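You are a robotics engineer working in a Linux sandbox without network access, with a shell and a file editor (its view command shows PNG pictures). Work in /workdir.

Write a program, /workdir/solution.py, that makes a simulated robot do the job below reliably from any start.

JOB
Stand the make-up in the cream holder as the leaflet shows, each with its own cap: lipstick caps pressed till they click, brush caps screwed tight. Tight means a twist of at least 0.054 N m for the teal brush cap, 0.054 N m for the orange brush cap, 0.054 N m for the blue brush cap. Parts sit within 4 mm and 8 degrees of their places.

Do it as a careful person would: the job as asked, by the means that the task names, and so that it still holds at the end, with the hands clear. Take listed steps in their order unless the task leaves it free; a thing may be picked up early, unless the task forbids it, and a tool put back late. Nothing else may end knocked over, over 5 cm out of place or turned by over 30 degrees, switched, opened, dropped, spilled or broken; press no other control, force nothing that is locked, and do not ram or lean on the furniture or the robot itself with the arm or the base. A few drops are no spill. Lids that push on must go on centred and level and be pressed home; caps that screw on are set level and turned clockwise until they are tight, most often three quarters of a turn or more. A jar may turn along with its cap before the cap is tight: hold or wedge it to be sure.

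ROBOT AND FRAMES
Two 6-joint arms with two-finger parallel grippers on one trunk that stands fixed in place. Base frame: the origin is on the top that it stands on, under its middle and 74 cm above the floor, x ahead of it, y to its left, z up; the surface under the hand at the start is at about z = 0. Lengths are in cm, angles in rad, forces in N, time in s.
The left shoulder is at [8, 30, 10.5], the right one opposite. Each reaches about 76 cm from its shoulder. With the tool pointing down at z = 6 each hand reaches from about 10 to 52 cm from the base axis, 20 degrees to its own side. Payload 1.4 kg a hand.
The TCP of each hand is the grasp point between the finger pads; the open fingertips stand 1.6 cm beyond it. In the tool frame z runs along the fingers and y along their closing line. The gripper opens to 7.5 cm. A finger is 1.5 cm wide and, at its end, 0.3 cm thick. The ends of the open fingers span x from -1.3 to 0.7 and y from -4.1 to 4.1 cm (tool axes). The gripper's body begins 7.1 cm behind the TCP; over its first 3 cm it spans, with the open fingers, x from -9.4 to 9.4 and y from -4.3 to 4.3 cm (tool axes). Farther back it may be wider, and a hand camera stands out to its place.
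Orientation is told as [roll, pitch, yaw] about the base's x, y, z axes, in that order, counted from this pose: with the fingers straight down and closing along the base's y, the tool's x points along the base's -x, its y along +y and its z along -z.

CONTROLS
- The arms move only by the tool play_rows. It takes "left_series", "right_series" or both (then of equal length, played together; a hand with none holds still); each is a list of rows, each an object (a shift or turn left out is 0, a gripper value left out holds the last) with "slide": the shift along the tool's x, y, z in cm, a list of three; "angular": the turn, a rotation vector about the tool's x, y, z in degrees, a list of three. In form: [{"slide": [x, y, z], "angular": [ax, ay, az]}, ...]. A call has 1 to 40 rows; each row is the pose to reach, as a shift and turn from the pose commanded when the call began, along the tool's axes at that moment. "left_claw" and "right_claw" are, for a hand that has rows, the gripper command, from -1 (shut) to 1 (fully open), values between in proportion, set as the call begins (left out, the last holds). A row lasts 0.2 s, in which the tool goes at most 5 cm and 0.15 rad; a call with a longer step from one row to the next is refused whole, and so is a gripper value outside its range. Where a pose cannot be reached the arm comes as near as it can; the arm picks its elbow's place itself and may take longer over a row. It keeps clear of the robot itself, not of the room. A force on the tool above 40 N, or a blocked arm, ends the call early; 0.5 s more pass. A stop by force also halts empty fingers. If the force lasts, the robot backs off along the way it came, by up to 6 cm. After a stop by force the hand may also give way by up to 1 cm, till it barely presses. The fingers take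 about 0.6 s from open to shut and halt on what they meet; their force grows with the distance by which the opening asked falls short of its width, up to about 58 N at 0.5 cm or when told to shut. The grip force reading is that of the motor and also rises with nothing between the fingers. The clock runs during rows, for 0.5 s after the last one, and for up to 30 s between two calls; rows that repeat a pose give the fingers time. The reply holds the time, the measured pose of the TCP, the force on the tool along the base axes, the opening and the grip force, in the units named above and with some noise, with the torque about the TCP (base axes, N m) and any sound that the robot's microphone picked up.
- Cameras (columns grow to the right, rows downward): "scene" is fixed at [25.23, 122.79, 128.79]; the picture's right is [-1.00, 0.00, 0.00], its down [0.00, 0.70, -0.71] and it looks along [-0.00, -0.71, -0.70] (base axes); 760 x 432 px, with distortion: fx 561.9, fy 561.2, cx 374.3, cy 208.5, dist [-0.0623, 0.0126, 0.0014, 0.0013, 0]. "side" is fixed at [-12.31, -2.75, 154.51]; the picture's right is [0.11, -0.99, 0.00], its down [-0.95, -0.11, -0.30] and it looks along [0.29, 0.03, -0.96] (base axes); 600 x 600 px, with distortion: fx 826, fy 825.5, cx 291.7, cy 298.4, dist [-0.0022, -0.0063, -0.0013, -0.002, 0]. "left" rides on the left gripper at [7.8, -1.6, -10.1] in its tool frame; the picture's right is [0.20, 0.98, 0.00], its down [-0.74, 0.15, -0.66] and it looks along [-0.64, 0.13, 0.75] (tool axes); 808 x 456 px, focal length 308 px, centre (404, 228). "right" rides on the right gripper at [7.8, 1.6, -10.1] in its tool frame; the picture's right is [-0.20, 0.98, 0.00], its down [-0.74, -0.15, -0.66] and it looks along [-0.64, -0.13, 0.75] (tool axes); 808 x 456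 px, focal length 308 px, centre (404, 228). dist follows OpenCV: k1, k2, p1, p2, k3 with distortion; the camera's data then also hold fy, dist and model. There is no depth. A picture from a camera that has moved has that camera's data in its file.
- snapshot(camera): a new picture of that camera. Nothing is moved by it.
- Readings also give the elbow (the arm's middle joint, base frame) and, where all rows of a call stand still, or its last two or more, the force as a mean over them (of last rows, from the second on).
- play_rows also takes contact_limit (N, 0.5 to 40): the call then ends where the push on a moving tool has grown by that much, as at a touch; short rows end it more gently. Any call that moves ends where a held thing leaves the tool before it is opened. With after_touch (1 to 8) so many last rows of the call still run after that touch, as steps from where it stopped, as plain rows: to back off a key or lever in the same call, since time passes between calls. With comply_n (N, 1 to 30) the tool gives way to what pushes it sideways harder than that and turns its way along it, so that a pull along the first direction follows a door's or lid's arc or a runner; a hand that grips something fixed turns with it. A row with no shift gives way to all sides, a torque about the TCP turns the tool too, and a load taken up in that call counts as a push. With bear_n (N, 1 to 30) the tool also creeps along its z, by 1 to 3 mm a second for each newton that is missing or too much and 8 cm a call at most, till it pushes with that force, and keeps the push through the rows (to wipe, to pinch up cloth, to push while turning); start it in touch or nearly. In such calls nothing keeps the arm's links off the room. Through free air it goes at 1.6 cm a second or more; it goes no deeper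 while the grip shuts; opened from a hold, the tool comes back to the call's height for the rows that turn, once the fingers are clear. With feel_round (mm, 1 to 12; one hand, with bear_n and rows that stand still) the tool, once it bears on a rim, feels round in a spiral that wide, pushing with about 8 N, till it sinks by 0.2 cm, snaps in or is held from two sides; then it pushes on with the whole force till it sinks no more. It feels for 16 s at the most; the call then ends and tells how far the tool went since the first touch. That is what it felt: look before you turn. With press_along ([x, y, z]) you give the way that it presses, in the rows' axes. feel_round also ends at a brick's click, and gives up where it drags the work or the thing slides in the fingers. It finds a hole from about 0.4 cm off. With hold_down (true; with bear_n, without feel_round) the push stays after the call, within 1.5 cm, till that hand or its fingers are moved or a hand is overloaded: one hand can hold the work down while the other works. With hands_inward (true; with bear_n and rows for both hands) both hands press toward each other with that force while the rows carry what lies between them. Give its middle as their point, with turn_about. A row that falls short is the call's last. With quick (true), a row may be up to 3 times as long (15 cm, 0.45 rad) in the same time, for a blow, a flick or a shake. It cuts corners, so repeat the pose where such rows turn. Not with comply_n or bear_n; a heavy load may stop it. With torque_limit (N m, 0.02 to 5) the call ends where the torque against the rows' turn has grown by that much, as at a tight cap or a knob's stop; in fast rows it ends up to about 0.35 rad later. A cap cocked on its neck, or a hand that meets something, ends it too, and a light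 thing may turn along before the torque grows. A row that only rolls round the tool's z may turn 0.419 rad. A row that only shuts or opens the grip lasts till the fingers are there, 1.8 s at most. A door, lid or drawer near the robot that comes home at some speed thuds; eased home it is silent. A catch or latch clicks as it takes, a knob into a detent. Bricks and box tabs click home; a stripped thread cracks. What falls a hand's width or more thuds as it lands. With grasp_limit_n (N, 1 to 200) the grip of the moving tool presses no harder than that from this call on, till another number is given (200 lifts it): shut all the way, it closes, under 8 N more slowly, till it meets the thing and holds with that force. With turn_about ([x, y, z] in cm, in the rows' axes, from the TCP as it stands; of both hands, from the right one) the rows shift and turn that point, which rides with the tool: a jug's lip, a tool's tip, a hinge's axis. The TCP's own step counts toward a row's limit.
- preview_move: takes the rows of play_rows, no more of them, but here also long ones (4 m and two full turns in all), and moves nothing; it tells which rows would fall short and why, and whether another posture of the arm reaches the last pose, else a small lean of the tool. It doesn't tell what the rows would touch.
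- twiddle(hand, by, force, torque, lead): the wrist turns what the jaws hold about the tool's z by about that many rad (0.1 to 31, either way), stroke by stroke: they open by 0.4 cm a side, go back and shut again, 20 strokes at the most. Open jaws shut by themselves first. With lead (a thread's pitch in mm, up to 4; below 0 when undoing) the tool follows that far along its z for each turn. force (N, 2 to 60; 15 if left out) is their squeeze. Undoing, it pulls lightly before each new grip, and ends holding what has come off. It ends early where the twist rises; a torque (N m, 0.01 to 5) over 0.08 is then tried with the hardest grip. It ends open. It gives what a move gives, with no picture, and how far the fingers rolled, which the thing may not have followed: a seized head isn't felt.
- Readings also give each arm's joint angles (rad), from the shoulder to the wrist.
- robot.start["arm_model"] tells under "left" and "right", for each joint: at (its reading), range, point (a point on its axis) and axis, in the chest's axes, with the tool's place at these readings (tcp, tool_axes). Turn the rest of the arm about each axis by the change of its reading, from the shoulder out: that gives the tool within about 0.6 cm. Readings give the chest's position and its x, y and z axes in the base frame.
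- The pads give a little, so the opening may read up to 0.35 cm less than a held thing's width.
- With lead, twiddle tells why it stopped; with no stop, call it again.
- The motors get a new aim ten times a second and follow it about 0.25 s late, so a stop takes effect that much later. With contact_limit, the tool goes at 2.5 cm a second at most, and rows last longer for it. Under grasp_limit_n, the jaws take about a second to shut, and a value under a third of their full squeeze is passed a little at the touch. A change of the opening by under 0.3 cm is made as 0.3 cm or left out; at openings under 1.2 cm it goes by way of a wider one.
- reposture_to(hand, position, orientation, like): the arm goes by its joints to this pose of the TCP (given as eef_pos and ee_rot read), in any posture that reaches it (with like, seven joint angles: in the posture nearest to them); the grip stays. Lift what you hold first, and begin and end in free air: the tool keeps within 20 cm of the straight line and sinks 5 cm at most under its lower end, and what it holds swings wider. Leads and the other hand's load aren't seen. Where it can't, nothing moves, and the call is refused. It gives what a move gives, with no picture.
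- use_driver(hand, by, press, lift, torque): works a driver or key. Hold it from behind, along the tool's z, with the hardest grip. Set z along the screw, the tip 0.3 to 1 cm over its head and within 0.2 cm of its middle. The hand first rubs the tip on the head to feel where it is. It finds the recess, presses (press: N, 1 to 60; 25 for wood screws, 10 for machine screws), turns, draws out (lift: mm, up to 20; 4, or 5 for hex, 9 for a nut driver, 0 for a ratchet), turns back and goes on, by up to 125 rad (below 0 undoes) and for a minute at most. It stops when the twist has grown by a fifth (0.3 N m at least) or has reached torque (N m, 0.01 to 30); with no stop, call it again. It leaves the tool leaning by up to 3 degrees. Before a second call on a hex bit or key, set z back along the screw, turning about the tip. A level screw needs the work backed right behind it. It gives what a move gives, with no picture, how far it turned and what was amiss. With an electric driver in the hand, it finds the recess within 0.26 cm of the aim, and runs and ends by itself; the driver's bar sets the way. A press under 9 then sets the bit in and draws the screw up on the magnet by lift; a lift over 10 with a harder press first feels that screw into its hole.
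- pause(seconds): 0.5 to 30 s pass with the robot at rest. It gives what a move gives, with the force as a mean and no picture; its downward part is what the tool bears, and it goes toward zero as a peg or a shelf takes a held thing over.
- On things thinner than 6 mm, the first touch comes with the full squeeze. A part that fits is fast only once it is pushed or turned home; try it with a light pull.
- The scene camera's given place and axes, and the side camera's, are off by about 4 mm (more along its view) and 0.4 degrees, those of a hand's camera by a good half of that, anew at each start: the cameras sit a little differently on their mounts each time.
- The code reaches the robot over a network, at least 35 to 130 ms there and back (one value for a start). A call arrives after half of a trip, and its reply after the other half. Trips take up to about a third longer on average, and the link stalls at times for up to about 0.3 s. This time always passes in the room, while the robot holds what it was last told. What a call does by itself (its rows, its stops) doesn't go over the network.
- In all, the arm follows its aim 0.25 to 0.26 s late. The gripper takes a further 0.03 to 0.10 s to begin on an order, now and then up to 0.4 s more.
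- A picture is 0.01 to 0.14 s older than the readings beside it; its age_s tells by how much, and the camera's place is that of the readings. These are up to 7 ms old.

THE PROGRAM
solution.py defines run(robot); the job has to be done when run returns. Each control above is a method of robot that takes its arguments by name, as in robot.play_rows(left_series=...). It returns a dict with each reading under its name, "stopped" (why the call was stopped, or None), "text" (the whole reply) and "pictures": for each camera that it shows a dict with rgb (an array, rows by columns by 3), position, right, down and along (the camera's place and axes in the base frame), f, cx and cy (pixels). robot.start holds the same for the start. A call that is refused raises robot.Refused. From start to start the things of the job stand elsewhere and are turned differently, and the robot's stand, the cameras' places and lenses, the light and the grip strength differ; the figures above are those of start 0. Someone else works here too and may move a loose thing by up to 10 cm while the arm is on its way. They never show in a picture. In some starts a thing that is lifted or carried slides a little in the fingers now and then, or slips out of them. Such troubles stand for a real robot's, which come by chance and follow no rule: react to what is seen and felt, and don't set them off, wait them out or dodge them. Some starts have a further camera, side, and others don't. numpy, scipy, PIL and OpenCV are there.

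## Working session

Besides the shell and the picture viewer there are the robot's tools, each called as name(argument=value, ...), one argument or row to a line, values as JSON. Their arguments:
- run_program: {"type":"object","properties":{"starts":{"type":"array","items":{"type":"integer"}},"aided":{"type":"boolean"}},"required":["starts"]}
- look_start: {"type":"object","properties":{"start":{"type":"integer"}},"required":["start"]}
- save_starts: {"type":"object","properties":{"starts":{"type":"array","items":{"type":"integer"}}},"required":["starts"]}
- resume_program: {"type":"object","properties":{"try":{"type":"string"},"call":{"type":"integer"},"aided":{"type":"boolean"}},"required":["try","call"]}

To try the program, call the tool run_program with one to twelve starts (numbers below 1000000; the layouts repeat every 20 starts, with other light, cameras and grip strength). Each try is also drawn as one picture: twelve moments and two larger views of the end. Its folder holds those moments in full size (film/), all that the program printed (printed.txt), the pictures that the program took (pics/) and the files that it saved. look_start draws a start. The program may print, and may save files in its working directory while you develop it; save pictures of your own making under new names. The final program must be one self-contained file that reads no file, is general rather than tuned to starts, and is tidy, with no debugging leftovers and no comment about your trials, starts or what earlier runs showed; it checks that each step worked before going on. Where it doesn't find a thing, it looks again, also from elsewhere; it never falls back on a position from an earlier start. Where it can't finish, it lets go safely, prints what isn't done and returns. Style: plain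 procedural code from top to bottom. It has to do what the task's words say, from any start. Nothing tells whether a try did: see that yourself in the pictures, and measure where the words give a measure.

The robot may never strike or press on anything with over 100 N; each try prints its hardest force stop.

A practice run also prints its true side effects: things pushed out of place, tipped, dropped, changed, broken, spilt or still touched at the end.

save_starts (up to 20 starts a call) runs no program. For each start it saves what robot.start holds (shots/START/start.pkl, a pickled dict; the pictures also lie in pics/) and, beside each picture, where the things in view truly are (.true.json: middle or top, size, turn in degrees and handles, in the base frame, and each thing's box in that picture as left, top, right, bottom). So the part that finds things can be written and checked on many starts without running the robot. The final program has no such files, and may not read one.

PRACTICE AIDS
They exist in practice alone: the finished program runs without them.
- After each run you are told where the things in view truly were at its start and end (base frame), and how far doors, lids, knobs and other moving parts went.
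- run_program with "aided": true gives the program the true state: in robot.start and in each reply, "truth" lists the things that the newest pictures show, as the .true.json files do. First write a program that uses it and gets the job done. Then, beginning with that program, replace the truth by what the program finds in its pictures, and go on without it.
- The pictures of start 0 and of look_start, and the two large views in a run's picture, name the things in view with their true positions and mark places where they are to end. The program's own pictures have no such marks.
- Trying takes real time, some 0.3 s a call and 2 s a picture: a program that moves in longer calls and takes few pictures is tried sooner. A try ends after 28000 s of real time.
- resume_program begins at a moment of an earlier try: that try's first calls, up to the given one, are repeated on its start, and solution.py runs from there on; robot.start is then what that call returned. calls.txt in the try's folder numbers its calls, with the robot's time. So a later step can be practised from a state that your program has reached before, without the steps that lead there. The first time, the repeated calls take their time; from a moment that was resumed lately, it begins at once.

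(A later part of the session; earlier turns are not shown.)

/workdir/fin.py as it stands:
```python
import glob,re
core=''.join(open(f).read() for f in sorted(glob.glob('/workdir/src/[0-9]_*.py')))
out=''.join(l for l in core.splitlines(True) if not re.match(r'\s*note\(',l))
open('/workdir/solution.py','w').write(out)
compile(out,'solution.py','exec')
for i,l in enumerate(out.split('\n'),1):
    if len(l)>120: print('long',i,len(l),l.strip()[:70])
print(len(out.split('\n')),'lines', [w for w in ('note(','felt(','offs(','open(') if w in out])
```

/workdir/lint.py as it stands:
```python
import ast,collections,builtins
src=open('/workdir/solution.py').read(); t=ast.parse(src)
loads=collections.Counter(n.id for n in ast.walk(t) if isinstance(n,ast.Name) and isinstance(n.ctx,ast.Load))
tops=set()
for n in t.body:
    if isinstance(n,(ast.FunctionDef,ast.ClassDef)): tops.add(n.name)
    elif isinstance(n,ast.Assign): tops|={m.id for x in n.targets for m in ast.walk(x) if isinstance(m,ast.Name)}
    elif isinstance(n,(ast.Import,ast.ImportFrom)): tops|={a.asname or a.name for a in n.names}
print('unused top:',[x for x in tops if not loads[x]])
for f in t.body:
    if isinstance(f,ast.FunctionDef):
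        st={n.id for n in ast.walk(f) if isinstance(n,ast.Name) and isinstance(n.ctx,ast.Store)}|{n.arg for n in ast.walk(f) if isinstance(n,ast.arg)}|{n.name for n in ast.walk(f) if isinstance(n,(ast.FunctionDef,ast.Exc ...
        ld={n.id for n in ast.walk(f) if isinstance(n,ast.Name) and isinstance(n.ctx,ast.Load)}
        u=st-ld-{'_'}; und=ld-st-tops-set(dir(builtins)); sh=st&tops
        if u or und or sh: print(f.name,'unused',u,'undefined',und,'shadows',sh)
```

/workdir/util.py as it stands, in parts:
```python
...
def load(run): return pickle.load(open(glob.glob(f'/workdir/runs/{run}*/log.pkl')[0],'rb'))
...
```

```bash
cd /workdir && for d in runs/030_*; do echo $d; grep -E "\] B |stirred|TROUBLE" $d/notes.txt | grep -vE "lowered [0-9]" | sed -E 's/ M\[[^]]*\] w[0-9.]+ g[0-9.]+//; s/([0-9]\.[0-9]{2})[0-9]+/\1/g' | cut -c1-150; done
```

```text
runs/030_start5202
[127] B lowered -0.58 [ 0.27 -0.14  0.53] lean 1.9 F[1.2, 0.4, 7.2] teal brush c [37.3, -11.2, 6.1] y128.0 t9
[129] B lowered -0.5 [ 0.29 -0.2   0.49] lean 2.6 F[-1.1, -0.4, 9.1] wiggled teal brush c [37.4, -11.2, 6.1] y128.0 t13
[132] B seated 0.58 [0.11 0.05 0.82] lean 4.0 teal brush c [37.4, -11.1, 6.1] y129.0 t13
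[134] TROUBLE fit_in it is not in its seat
[166] B lowered -0.7 [ 0.26 -0.18  0.53] lean 1.4 F[0.7, 0.2, 7.1] teal brush c [37.4, -11.2, 6.1] y129.0 t11
[168] B lowered -0.5 [ 0.26 -0.17  0.49] lean 1.8 F[-0.8, 0.3, 12.8] wiggled teal brush c [37.5, -11.1, 6.1] y129.0 t14
[171] B seated 0.44 [0.05 0.03 0.12] lean 1.2 teal brush c [37.4, -11.1, 6.1] y129.0 t13
[185] B idle 0.02 teal brush c [37.4, -11.1, 6.1] y130.0 t13
[255] B screwed 0.75 [ 0.01  0.01 -0.54] lean 0.2 teal brush c [37.0, -11.4, 5.3] y-49.0 t0
[275] B lowered -0.07 [ 0.16 -0.08  0.61] lean 0.5 F[-0.4, -1.0, 1.8] blue brush c [40.8, -0.9, 6.2] y127.0 t3
[277] B lowered -0.5 [ 0.17 -0.08  0.62] lean 0.8 F[-2.1, -1.0, 3.8] wiggled blue brush c [40.8, -0.9, 6.2] y127.0 t2
[285] B lowered -0.7 [ 0.2  -0.05  0.63] lean 0.7 F[2.0, 0.9, 7.0] blue brush c [40.8, -0.9, 6.2] y127.0 t2
[287] B lowered -0.5 [ 0.2  -0.05  0.63] lean 0.5 F[-3.0, -1.3, 8.0] wiggled blue brush c [40.8, -0.9, 6.2] y127.0 t3
[295] B lowered -0.7 [ 0.16 -0.07  0.63] lean 0.5 F[0.8, 0.0, 7.5] blue brush c [40.8, -0.9, 6.2] y127.0 t3
[297] B lowered -0.5 [ 0.16 -0.08  0.62] lean 0.4 F[-0.6, 0.5, 9.1] wiggled blue brush c [40.8, -0.9, 6.2] y127.0 t3
[300] B seated 0.57 [0.07 0.03 0.91] lean 2.4 blue brush c [40.9, -0.8, 6.1] y126.0 t14
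[302] TROUBLE fit_in it is not in its seat
[330] B lowered -0.7 [ 0.17 -0.05  0.54] lean 3.2 F[1.0, 1.3, 4.8] blue brush c [40.8, -0.9, 6.1] y137.0 t8
[332] B lowered -0.5 [ 0.24 -0.12  0.5 ] lean 1.3 F[-1.0, -0.7, 5.9] wiggled blue brush c [40.9, -0.9, 6.1] y137.0 t9
[335] B seated 0.67 [0.05 0.04 0.73] lean 2.4 blue brush c [40.9, -0.8, 6.1] y138.0 t14
[337] TROUBLE fit_in it is not in its seat
[367] B lowered -0.7 [ 0.25 -0.08  0.52] lean 1.9 F[-0.1, -1.1, 4.7] blue brush c [40.8, -0.8, 6.2] y141.0 t5
[369] B lowered -0.5 [ 0.29 -0.15  0.36] lean 4.6 F[-1.8, -1.1, 7.9] wiggled blue brush c [40.9, -0.8, 6.1] y142.0 t13
[372] B seated 0.58 [0.04 0.04 0.3 ] lean 1.4 blue brush c [40.9, -0.8, 6.1] y142.0 t14
[386] B idle 0.02 blue brush c [40.8, -0.8, 6.1] y143.0 t13
[462] B screwed 0.85 [ 0.02  0.02 -0.47] lean 0.2 blue brush c [40.5, -1.1, 5.3] y7.0 t0
[488] B lowered -0.7 [0.01 0.04 0.04] lean 1.5 F[-0.7, 0.4, 4.1] orange brush [38.9, -6.1, 6.8] y114.0 t1
[491] B seated 0.87 [-0.01 -0.   -0.12] lean 0.5 orange brush [38.8, -6.2, 6.8] y114.0 t0
[509] B idle 0.0 orange brush [38.8, -6.2, 6.8] y114.0 t0
[580] B screwed 0.84 [-0.    0.   -0.49] lean 0.1 orange brush [38.8, -6.2, 6.4] y-69.0 t0
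runs/030_start7108
[127] B lowered -0.7 [-0.   -0.08 -0.1 ] lean 0.7 F[-1.0, 0.7, 6.9] teal brush c [24.6, -17.9, 5.7] y141.0 t0
[130] B seated 0.82 [-0.   -0.01 -0.03] lean 0.6 teal brush c [24.5, -17.9, 5.7] y141.0 t0
[144] B idle 0.02 teal brush c [24.5, -17.9, 5.7] y141.0 t0
[214] B screwed 0.81 [-0.01  0.   -0.44] lean 0.2 teal brush c [24.5, -18.0, 5.3] y-39.0 t0
[240] B lowered -0.7 [ 0.   -0.02 -0.03] lean 0.7 F[0.5, -0.3, 5.5] blue brush c [22.7, -7.2, 5.7] y151.0 t0
[243] B seated 0.86 [-0.   -0.01 -0.02] lean 0.5 blue brush c [22.7, -7.2, 5.7] y151.0 t0
[261] B idle 0.01 blue brush c [22.7, -7.2, 5.7] y151.0 t0
[326] B screwed 0.80 [ 0.    0.01 -0.47] lean 0.1 blue brush c [22.7, -7.3, 5.3] y-32.0 t0
[350] B lowered -0.27 [ 0.06 -0.01 -0.03] lean 1.8 F[0.0, -0.4, 3.6] orange brush [23.7, -12.4, 6.9] y132.0 t2
[352] B lowered -0.7 [ 0.05 -0.01 -0.04] lean 1.8 F[-1.2, 0.3, 7.3] orange brush [23.7, -12.4, 6.8] y131.0 t2
[355] B seated 0.89 [-0.01  0.02 -0.51] lean 1.1 orange brush [23.6, -12.6, 6.8] y131.0 t0
[369] B idle 0.01 orange brush [23.6, -12.6, 6.8] y131.0 t0
[435] B screwed 0.76 [-0.    0.01 -0.49] lean 0.1 orange brush [23.6, -12.6, 6.4] y-51.0 t0
```

```bash
cd /workdir && python - <<'E'
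import pickle
L=pickle.load(open('runs/030_start5202/log.pkl','rb'))
for a,b,name in ((186,256,'teal brush cap'),(387,463,'blue brush cap')):
    out=[]
    for i in range(a,b):
        n,k,o=L[i]; T=o.get('truth') or []
        if isinstance(T,dict): T=T.get('things',T)
        t=[t for t in T if t['name']==name]
        h='left' if 'left_series' in k else 'right'
        if 'torque_limit' in k and t: out.append(f"{i}:M{o[h+'_torque'][2]} y{t[0]['yaw']:.0f} z{t[0]['centre'][2]} t{t[0]['tilt']}{' STOP' if o['stopped'] else ''}")
    print(name,' | '.join(out))
E
cp src_028/* src/ && python fin.py && python lint.py && cmp solution.py final27.py && cmp solution.py runs/028_start7717/solution.py && echo identical; grep -n "#" solution.py | grep -v -- "-----"
```

```text
teal brush cap 191:M0.01 y117 z5.8 t1 | 192:M0.04 y102 z5.7 t2 | 193:M0.03 y87 z5.7 t2 | 194:M0.05 y72 z5.7 t1 | 195:M-0.01 y57 z5.7 t1 | 196:M0.04 y42 z5.7 t1 | 197:M0.02 y27 z5.7 t1 | 198:M0.02 y12 z5.7 t1 | 205:M0.03 y-2 z5.7 t2 | 206:M0.04 y-17 z5.7 t2 | 207:M0.05 y-32 z5.6 t2 | 208:M0.02 y-47 z5.6 t1 | 209:M0.01 y-62 z5.6 t2 | 210:M0.04 y-77 z5.6 t1 | 211:M0.01 y-92 z5.6 t1 | 212:M0.02 y-107 z5.6 t1 | 219:M-0.01 y-121 z5.5 t0 | 220:M-0.04 y-136 z5.5 t1 | 221:M0.01 y-151 z5.5 t1 | 222:M-0.01 y-166 z5.5 t1 | 223:M0.0 y179 z5.5 t1 | 224:M0.02 y164 z5.5 t1 | 225:M0.04 y149 z5.5 t1 | 226:M-0.01 y134 z5.5 t1 | 233:M0.0 y119 z5.4 t0 | 234:M0.03 y104 z5.4 t1 | 235:M0.06 y90 z5.4 t1 | 236:M0.03 y75 z5.4 t1 | 237:M0.04 y60 z5.4 t1 | 238:M0.05 y45 z5.4 t1 | 239:M0.05 y30 z5.4 t1 | 240:M0.1 y15 z5.4 t1 | 247:M0.04 y1 z5.4 t2 | 248:M0.03 y-14 z5.4 t2 | 249:M0.07 y-29 z5.4 t2 | 250:M0.1 y-43 z5.3 t2 | 251:M0.02 y-51 z5.3 t1 STOP | 252:M-0.01 y-49 z5.3 t1 STOP
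blue brush cap 394:M-0.02 y174 z5.7 t0 | 395:M0.02 y159 z5.7 t0 | 396:M0.0 y144 z5.7 t1 | 397:M0.0 y129 z5.7 t1 | 398:M0.08 y114 z5.7 t1 | 399:M0.05 y99 z5.7 t1 | 400:M0.05 y84 z5.7 t1 | 401:M0.04 y69 z5.7 t1 | 410:M0.02 y55 z5.6 t1 | 411:M0.04 y39 z5.6 t1 | 412:M0.02 y25 z5.6 t1 | 413:M0.02 y10 z5.6 t1 | 414:M0.03 y-5 z5.6 t1 | 415:M0.01 y-20 z5.6 t1 | 416:M0.02 y-35 z5.6 t1 | 417:M0.02 y-50 z5.6 t1 | 426:M0.06 y-65 z5.6 t2 | 427:M0.08 y-80 z5.5 t1 | 428:M0.01 y-94 z5.5 t1 | 429:M0.04 y-110 z5.5 t2 | 430:M0.04 y-124 z5.5 t1 | 431:M0.02 y-140 z5.5 t1 | 432:M0.0 y-155 z5.5 t1 | 433:M0.05 y-170 z5.5 t1 | 440:M0.05 y176 z5.5 t2 | 441:M0.01 y161 z5.5 t2 | 442:M0.03 y146 z5.5 t2 | 443:M0.01 y131 z5.4 t2 | 444:M0.04 y116 z5.4 t1 | 445:M0.03 y101 z5.4 t1 | 446:M0.01 y86 z5.4 t1 | 447:M0.07 y71 z5.4 t1 | 454:M0.01 y57 z5.4 t2 | 455:M0.0 y42 z5.4 t2 | 456:M0.08 y27 z5.3 t2 | 457:M0.11 y12 z5.3 t2 | 458:M0.04 y6 z5.3 t1 STOP | 459:M0.02 y7 z5.3 t1 STOP
1477 lines []
unused top: ['run']
identical
18:# The leaflet: each colour's socket, seen from above with the square sockets at the back.
22:# The kit's colours in log-chroma space: range of hue in degrees, and usual saturation.
32:# Corners of a finger in the tool frame, y counted outward from its pad.
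45:# How far a thing may be off its seat (shift and turn): just after its release, and once it stands there.
```

run_program(
  starts=[8008,8102,8219,8304],
)

```text
start 8008: the program ran to its end; ended at 1036 s after 604 calls; force stops 0; side effects: none; picture: runs/031_start8008/film.png
truly, at the start (base frame, cm): cream make-up holder middle [26.2, -12.2, 1.5], turned 99.0 degrees; red lipstick middle [28.5, 3.9, 3.6], turned -87.0 degrees; pink lipstick middle [27.8, 14.6, 3.6], turned -87.0 degrees; purple lipstick middle [28.1, 9.3, 3.6], turned -87.0 degrees; teal nail varnish middle [37.1, 9.8, 2.6], turned -97.0 degrees; orange lip gloss middle [37.4, 4.4, 3.7], turned -85.0 degrees; blue nail varnish middle [36.8, 15.2, 2.6], turned -73.0 degrees; red lipstick cap middle [24.8, -34.2, 2.5], turned 87.0 degrees; pink lipstick cap middle [24.5, -39.6, 2.5], turned 87.0 degrees; purple lipstick cap middle [25.1, -28.8, 2.5], turned 87.0 degrees; teal brush cap middle [33.5, -40.0, 5.7], turned 87.0 degrees; orange brush cap middle [34.1, -29.3, 4.6], turned 87.0 degrees; blue brush cap middle [33.8, -34.7, 5.7], turned 87.0 degrees; grey cap tray middle [29.3, -34.4, 2.5], turned -93.0 degrees; purple pyjama t-shirt middle [29.3, 36.1, 3.0], its own corners (two of the hem, then the upper outer ends) [[38.6, 29.9, 0.6], [23.0, 27.4, 0.6], [27.1, 30.3, 1.9], [36.9, 39.2, 0.5]], the middle of its top edge [21.7, 37.9, 0.5], 22% lying open; white laundry basket middle [29.3, 34.2, 3.0], turned 0.0 degrees
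truly, at the end (base frame, cm): cream make-up holder middle [26.2, -12.2, 1.5], turned 99.0 degrees; red lipstick middle [29.8, -17.0, 4.4], turned -145.0 degrees; pink lipstick middle [28.9, -11.7, 4.4], turned -126.0 degrees; purple lipstick middle [28.1, -6.4, 4.4], turned -102.0 degrees; teal nail varnish middle [24.5, -18.0, 3.4], turned -172.0 degrees; orange lip gloss middle [23.6, -12.6, 4.5], turned -174.0 degrees; blue nail varnish middle [22.8, -7.3, 3.4], turned -172.0 degrees; red lipstick cap middle [29.8, -17.0, 6.1], turned 128.0 degrees; pink lipstick cap middle [28.9, -11.7, 6.1], turned 154.0 degrees; purple lipstick cap middle [28.1, -6.4, 6.1], turned 130.0 degrees; teal brush cap middle [24.5, -18.0, 5.3], turned -41.0 degrees; orange brush cap middle [23.6, -12.6, 6.4], turned -53.0 degrees; blue brush cap middle [22.8, -7.3, 5.3], turned -31.0 degrees; purple pyjama t-shirt middle [29.3, 36.1, 3.0], its own corners (two of the hem, then the upper outer ends) [[38.6, 29.9, 0.6], [23.0, 27.4, 0.6], [27.1, 30.3, 1.9], [36.9, 39.2, 0.5]], the middle of its top edge [21.7, 37.9, 0.5], 22% lying open; white laundry basket middle [29.3, 34.2, 3.0], turned 0.0 degrees; grey cap tray middle [29.3, -34.4, 2.5], turned -93.0 degrees
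All done.

start 8102: the program ran to its end; ended at 1108 s after 644 calls; force stops 0; side effects: none; picture: runs/031_start8102/film.png
truly, at the start (base frame, cm): cream make-up holder middle [41.2, -7.1, 1.5], turned 71.0 degrees; red lipstick middle [32.3, 9.3, 3.6], turned -90.0 degrees; pink lipstick middle [32.3, 20.1, 3.6], turned -90.0 degrees; purple lipstick middle [32.3, 14.7, 3.6], turned -90.0 degrees; teal nail varnish middle [41.3, 14.7, 2.6], turned -100.0 degrees; orange lip gloss middle [41.3, 9.3, 3.7], turned -88.0 degrees; blue nail varnish middle [41.3, 20.1, 2.6], turned -76.0 degrees; red lipstick cap middle [28.6, -28.7, 2.5], turned 90.0 degrees; pink lipstick cap middle [28.6, -34.1, 2.5], turned 90.0 degrees; purple lipstick cap middle [28.5, -23.3, 2.5], turned 90.0 degrees; teal brush cap middle [37.6, -34.0, 5.7], turned 90.0 degrees; orange brush cap middle [37.5, -23.2, 4.6], turned 90.0 degrees; blue brush cap middle [37.6, -28.6, 5.7], turned 90.0 degrees; grey cap tray middle [33.1, -28.6, 2.5], turned -90.0 degrees; white laundry basket middle [34.3, 39.2, 3.0], turned 0.0 degrees; purple pyjama t-shirt middle [34.3, 41.1, 3.0], its own corners (two of the hem, then the upper outer ends) [[43.6, 34.9, 0.6], [28.0, 32.4, 0.6], [32.1, 35.3, 1.9], [41.9, 44.2, 0.5]], the middle of its top edge [26.7, 42.9, 0.5], 22% lying open
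truly, at the end (base frame, cm): cream make-up holder middle [41.2, -7.1, 1.5], turned 71.0 degrees; red lipstick middle [42.2, -13.1, 4.4], turned -102.0 degrees; pink lipstick middle [43.9, -7.9, 4.4], turned -96.0 degrees; purple lipstick middle [45.7, -2.8, 4.4], turned -100.0 degrees; teal nail varnish middle [37.0, -11.3, 3.4], turned -110.0 degrees; orange lip gloss middle [38.8, -6.2, 4.5], turned -111.0 degrees; blue nail varnish middle [40.5, -1.2, 3.4], turned -110.0 degrees; red lipstick cap middle [42.2, -13.1, 6.1], turned 111.0 degrees; pink lipstick cap middle [43.9, -7.9, 6.1], turned 115.0 degrees; purple lipstick cap middle [45.7, -2.8, 6.1], turned 108.0 degrees; teal brush cap middle [37.0, -11.3, 5.3], turned -53.0 degrees; orange brush cap middle [38.8, -6.2, 6.4], turned -68.0 degrees; blue brush cap middle [40.5, -1.2, 5.3], turned -54.0 degrees; purple pyjama t-shirt middle [34.3, 41.1, 3.0], its own corners (two of the hem, then the upper outer ends) [[43.6, 34.9, 0.6], [28.0, 32.4, 0.6], [32.1, 35.3, 1.9], [41.9, 44.2, 0.5]], the middle of its top edge [26.7, 42.9, 0.5], 22% lying open; white laundry basket middle [34.3, 39.2, 3.0], turned 0.0 degrees; folded pink t-shirt middle [32.8, -53.1, 3.1], turned -89.0 degrees
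All done.

start 8219: the program ran to its end; ended at 1104 s after 630 calls; force stops 0; side effects: none; picture: runs/031_start8219/film.png
truly, at the start (base frame, cm): cream make-up holder middle [37.1, 7.5, 1.5], turned -107.0 degrees; red lipstick middle [28.7, 23.6, 3.6], turned -85.0 degrees; pink lipstick middle [27.9, 34.3, 3.6], turned -85.0 degrees; purple lipstick middle [28.3, 28.9, 3.6], turned -85.0 degrees; teal nail varnish middle [37.3, 29.7, 2.6], turned -95.0 degrees; orange lip gloss middle [37.7, 24.3, 3.7], turned -83.0 degrees; blue nail varnish middle [36.8, 35.0, 2.6], turned -71.0 degrees; red lipstick cap middle [27.3, -15.3, 2.5], turned 90.0 degrees; pink lipstick cap middle [27.3, -20.7, 2.5], turned 90.0 degrees; purple lipstick cap middle [27.3, -9.9, 2.5], turned 90.0 degrees; teal brush cap middle [36.3, -20.7, 5.7], turned 90.0 degrees; orange brush cap middle [36.3, -9.9, 4.6], turned 90.0 degrees; blue brush cap middle [36.3, -15.3, 5.7], turned 90.0 degrees; blue make-up tray middle [32.8, 29.3, 0.7], turned -85.0 degrees; folded pink t-shirt middle [27.8, -38.1, 3.1], turned -89.0 degrees; folded green t-shirt middle [28.6, -37.6, 1.0], turned -91.0 degrees
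truly, at the end (base frame, cm): cream make-up holder middle [37.1, 7.6, 1.5], turned -107.0 degrees; red lipstick middle [36.0, 13.6, 4.4], turned -85.0 degrees; pink lipstick middle [34.5, 8.4, 4.4], turned -122.0 degrees; purple lipstick middle [32.9, 3.2, 4.4], turned -114.0 degrees; teal nail varnish middle [41.1, 12.0, 3.4], turned -108.0 degrees; orange lip gloss middle [39.6, 6.8, 4.5], turned -109.0 degrees; blue nail varnish middle [38.0, 1.7, 3.4], turned -109.0 degrees; red lipstick cap middle [36.0, 13.6, 6.1], turned 95.0 degrees; pink lipstick cap middle [34.5, 8.4, 6.1], turned 118.0 degrees; purple lipstick cap middle [32.9, 3.2, 6.1], turned 97.0 degrees; teal brush cap middle [41.1, 12.0, 5.3], turned -60.0 degrees; orange brush cap middle [39.6, 6.8, 6.4], turned -80.0 degrees; blue brush cap middle [38.0, 1.7, 5.3], turned -74.0 degrees; folded pink t-shirt middle [27.8, -38.1, 3.1], turned -89.0 degrees; folded green t-shirt middle [28.6, -37.6, 1.0], turned -91.0 degrees; blue make-up tray middle [32.8, 29.3, 0.7], turned -85.0 degrees
All done.

start 8304: the program ran to its end; ended at 1086 s after 625 calls; force stops 0; side effects: none; picture: runs/031_start8304/film.png
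truly, at the start (base frame, cm): cream make-up holder middle [32.1, -2.5, 1.5], turned -73.0 degrees; red lipstick middle [29.1, 13.5, 3.6], turned -89.0 degrees; pink lipstick middle [28.8, 24.3, 3.6], turned -89.0 degrees; purple lipstick middle [28.9, 18.9, 3.6], turned -89.0 degrees; teal nail varnish middle [37.9, 19.1, 2.6], turned -99.0 degrees; orange lip gloss middle [38.1, 13.7, 3.7], turned -87.0 degrees; blue nail varnish middle [37.8, 24.5, 2.6], turned -75.0 degrees; red lipstick cap middle [27.9, -24.1, 2.5], turned 91.0 degrees; pink lipstick cap middle [28.0, -29.5, 2.5], turned 91.0 degrees; purple lipstick cap middle [27.9, -18.7, 2.5], turned 91.0 degrees; teal brush cap middle [37.0, -29.4, 5.7], turned 91.0 degrees; orange brush cap middle [36.9, -18.6, 4.6], turned 91.0 degrees; blue brush cap middle [36.9, -24.0, 5.7], turned 91.0 degrees; grey cap tray middle [32.4, -24.0, 2.5], turned -89.0 degrees; blue make-up tray middle [33.4, 19.0, 0.7], turned -89.0 degrees; white laundry basket middle [29.3, 44.2, 3.0], turned 0.0 degrees
truly, at the end (base frame, cm): cream make-up holder middle [32.1, -2.5, 1.5], turned -74.0 degrees; red lipstick middle [27.9, 2.0, 4.4], turned -105.0 degrees; pink lipstick middle [29.5, -3.3, 4.4], turned -144.0 degrees; purple lipstick middle [31.0, -8.4, 4.4], turned -120.0 degrees; teal nail varnish middle [33.1, 3.4, 3.4], turned -165.0 degrees; orange lip gloss middle [34.6, -1.7, 4.5], turned -166.0 degrees; blue nail varnish middle [36.1, -6.9, 3.4], turned -165.0 degrees; red lipstick cap middle [27.9, 2.0, 6.1], turned 131.0 degrees; pink lipstick cap middle [29.5, -3.3, 6.1], turned 115.0 degrees; purple lipstick cap middle [31.0, -8.4, 6.1], turned 104.0 degrees; teal brush cap middle [33.1, 3.4,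 5.3], turned -42.0 degrees; orange brush cap middle [34.6, -1.7, 6.4], turned -67.0 degrees; blue brush cap middle [36.1, -6.9, 5.3], turned -65.0 degrees; purple pyjama t-shirt middle [29.3, 46.1, 3.0], its own corners (two of the hem, then the upper outer ends) [[38.6, 39.9, 0.6], [23.0, 37.4, 0.6], [27.1, 40.3, 1.9], [36.9, 49.2, 0.5]], the middle of its top edge [21.7, 47.9, 0.5], 22% lying open; folded pink t-shirt middle [27.8, -48.1, 3.1], turned -89.0 degrees; white laundry basket middle [29.3, 44.2, 3.0], turned 0.0 degrees
All done.
```

```bash
cd /workdir && python - <<'E'
import numpy as np
D='''38.4 1.2 -28 32.4 1.3 37.2 -1.2 42.0 -3.7 34.8 6.0 39.6 3.5 44.4 1.0 -119 -120 -119
38.4 .5 -21 32.3 -.2 37.4 -2.1 42.5 -4.1 34.3 4.8 39.3 2.9 44.3 1.0 -113 -113 -112
41.2 -7.1 71 42.1 -13.1 43.9 -8 45.6 -2.9 37 -11.4 38.8 -6.2 40.5 -1.1 -109 -112 -111
32.1 -2.5 -73 27.9 2 29.5 -3.2 31 -8.5 33.1 3.4 34.6 -1.7 36.1 -6.9 -165 -167 -165
26.7 -3.4 16 22.2 -7.5 27.5 -6 32.7 -4.6 20.8 -2.4 26 -.9 31.2 .6 -166 -166 -165
35.3 -1.7 117 40.2 -5.3 37.8 -.5 35.5 4.3 35.4 -7.7 33 -2.9 30.6 1.9 -155 -154 -155
32.4 -7.6 -162 36.7 -3.3 31.6 -5 26.5 -6.6 38.3 -8.5 33.2 -10.2 28.1 -11.8 -164 -164 -162
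30.9 -5.1 -161 35.2 -.7 30.1 -2.4 25 -4.1 36.9 -5.8 31.8 -7.6 26.7 -9.3 -162 -164 -163
36.1 -8.6 19 32 -13 37.1 -11.2 42.2 -9.5 30.2 -7.9 35.2 -6.1 40.3 -4.4 -161 -163 -163
37.1 7.6 -107 35.9 13.5 34.4 8.4 32.9 3.3 41.1 12 39.6 6.8 38 1.7 -107 -108 -109
30.2 -8.1 19 26.1 -12.4 31.2 -10.7 36.3 -9 24.3 -7.4 29.4 -5.6 34.6 -3.9 -163 -164 -162
27.8 -2.6 54 26.9 -8.6 30.1 -4.3 33.3 0 22.5 -5.5 25.7 -1.1 28.9 3.2 -128 -128 -128
37.4 -7.1 88 39.9 -12.6 40.2 -7.2 40.3 -1.8 34.6 -12.5 34.7 -7.1 34.9 -1.7 178 176 176
26.2 -12.2 99 29.8 -17.1 28.9 -11.7 28 -6.4 24.5 -18 23.6 -12.6 22.8 -7.3 -172 -172 -172
34.3 -2.8 159 40.4 -2.1 35.4 -.2 30.3 1.7 38.4 -7.2 33.4 -5.3 28.4 -3.4 -111 -114 -112
37.4 -9.3 -10 31.7 -11.1 36.9 -12 42.3 -12.9 32.5 -5.8 37.9 -6.7 43.2 -7.6 -101 -102 -100
35.7 -2.6 155 41.7 -2.4 36.9 -.1 32 2.2 39.5 -7.3 34.6 -5 29.7 -2.8 -116 -116 -115
33.8 -2.1 140 39.8 -3.4 35.6 .1 31.4 3.6 36.3 -7.5 32.1 -4.1 28 -.6 -131 -131 -132
38 2.8 30 34.8 -2.3 39.5 .4 44.1 3.1 32.1 2.3 36.7 5 41.4 7.7 -150 -151 -151
26.3 -5.5 156 32.4 -5 27.4 -2.9 22.5 -.7 30.2 -10 25.3 -7.8 20.4 -5.7 -115 -117 156
26.2 -12.2 99 29.8 -17 28.9 -11.7 28.1 -6.4 24.5 -18 23.6 -12.6 22.8 -7.3 -172 -174 -172
41.2 -7.1 71 42.2 -13.1 43.9 -7.9 45.7 -2.8 37 -11.3 38.8 -6.2 40.5 -1.2 -110 -111 -110
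37.1 7.6 -107 36 13.6 34.5 8.4 32.9 3.2 41.1 12 39.6 6.8 38 1.7 -108 -109 -109
32.1 -2.5 -74 27.9 2 29.5 -3.3 31 -8.4 33.1 3.4 34.6 -1.7 36.1 -6.9 -165 -166 -165'''
A=np.array([l.split() for l in D.split('\n')],float)
S=np.array([-5.4-2.7j,-2.7j,5.4-2.7j,-5.4+2.7j,2.7j,5.4+2.7j])
P=A[:,3:15:2]+1j*A[:,4:15:2]; H=(A[:,0]+1j*A[:,1])[:,None]+np.exp(1j*np.radians(A[:,2:3]))*S
print(len(A),'max mm',abs(P-H).max()*10,'max deg',abs((A[:,15:]-A[:,2:3]+45)%90-45).max())
E
cmp solution.py runs/031_start8304/solution.py && echo same
```

```text
24 max mm 2.4863120147405375 max deg 4.0
same
```

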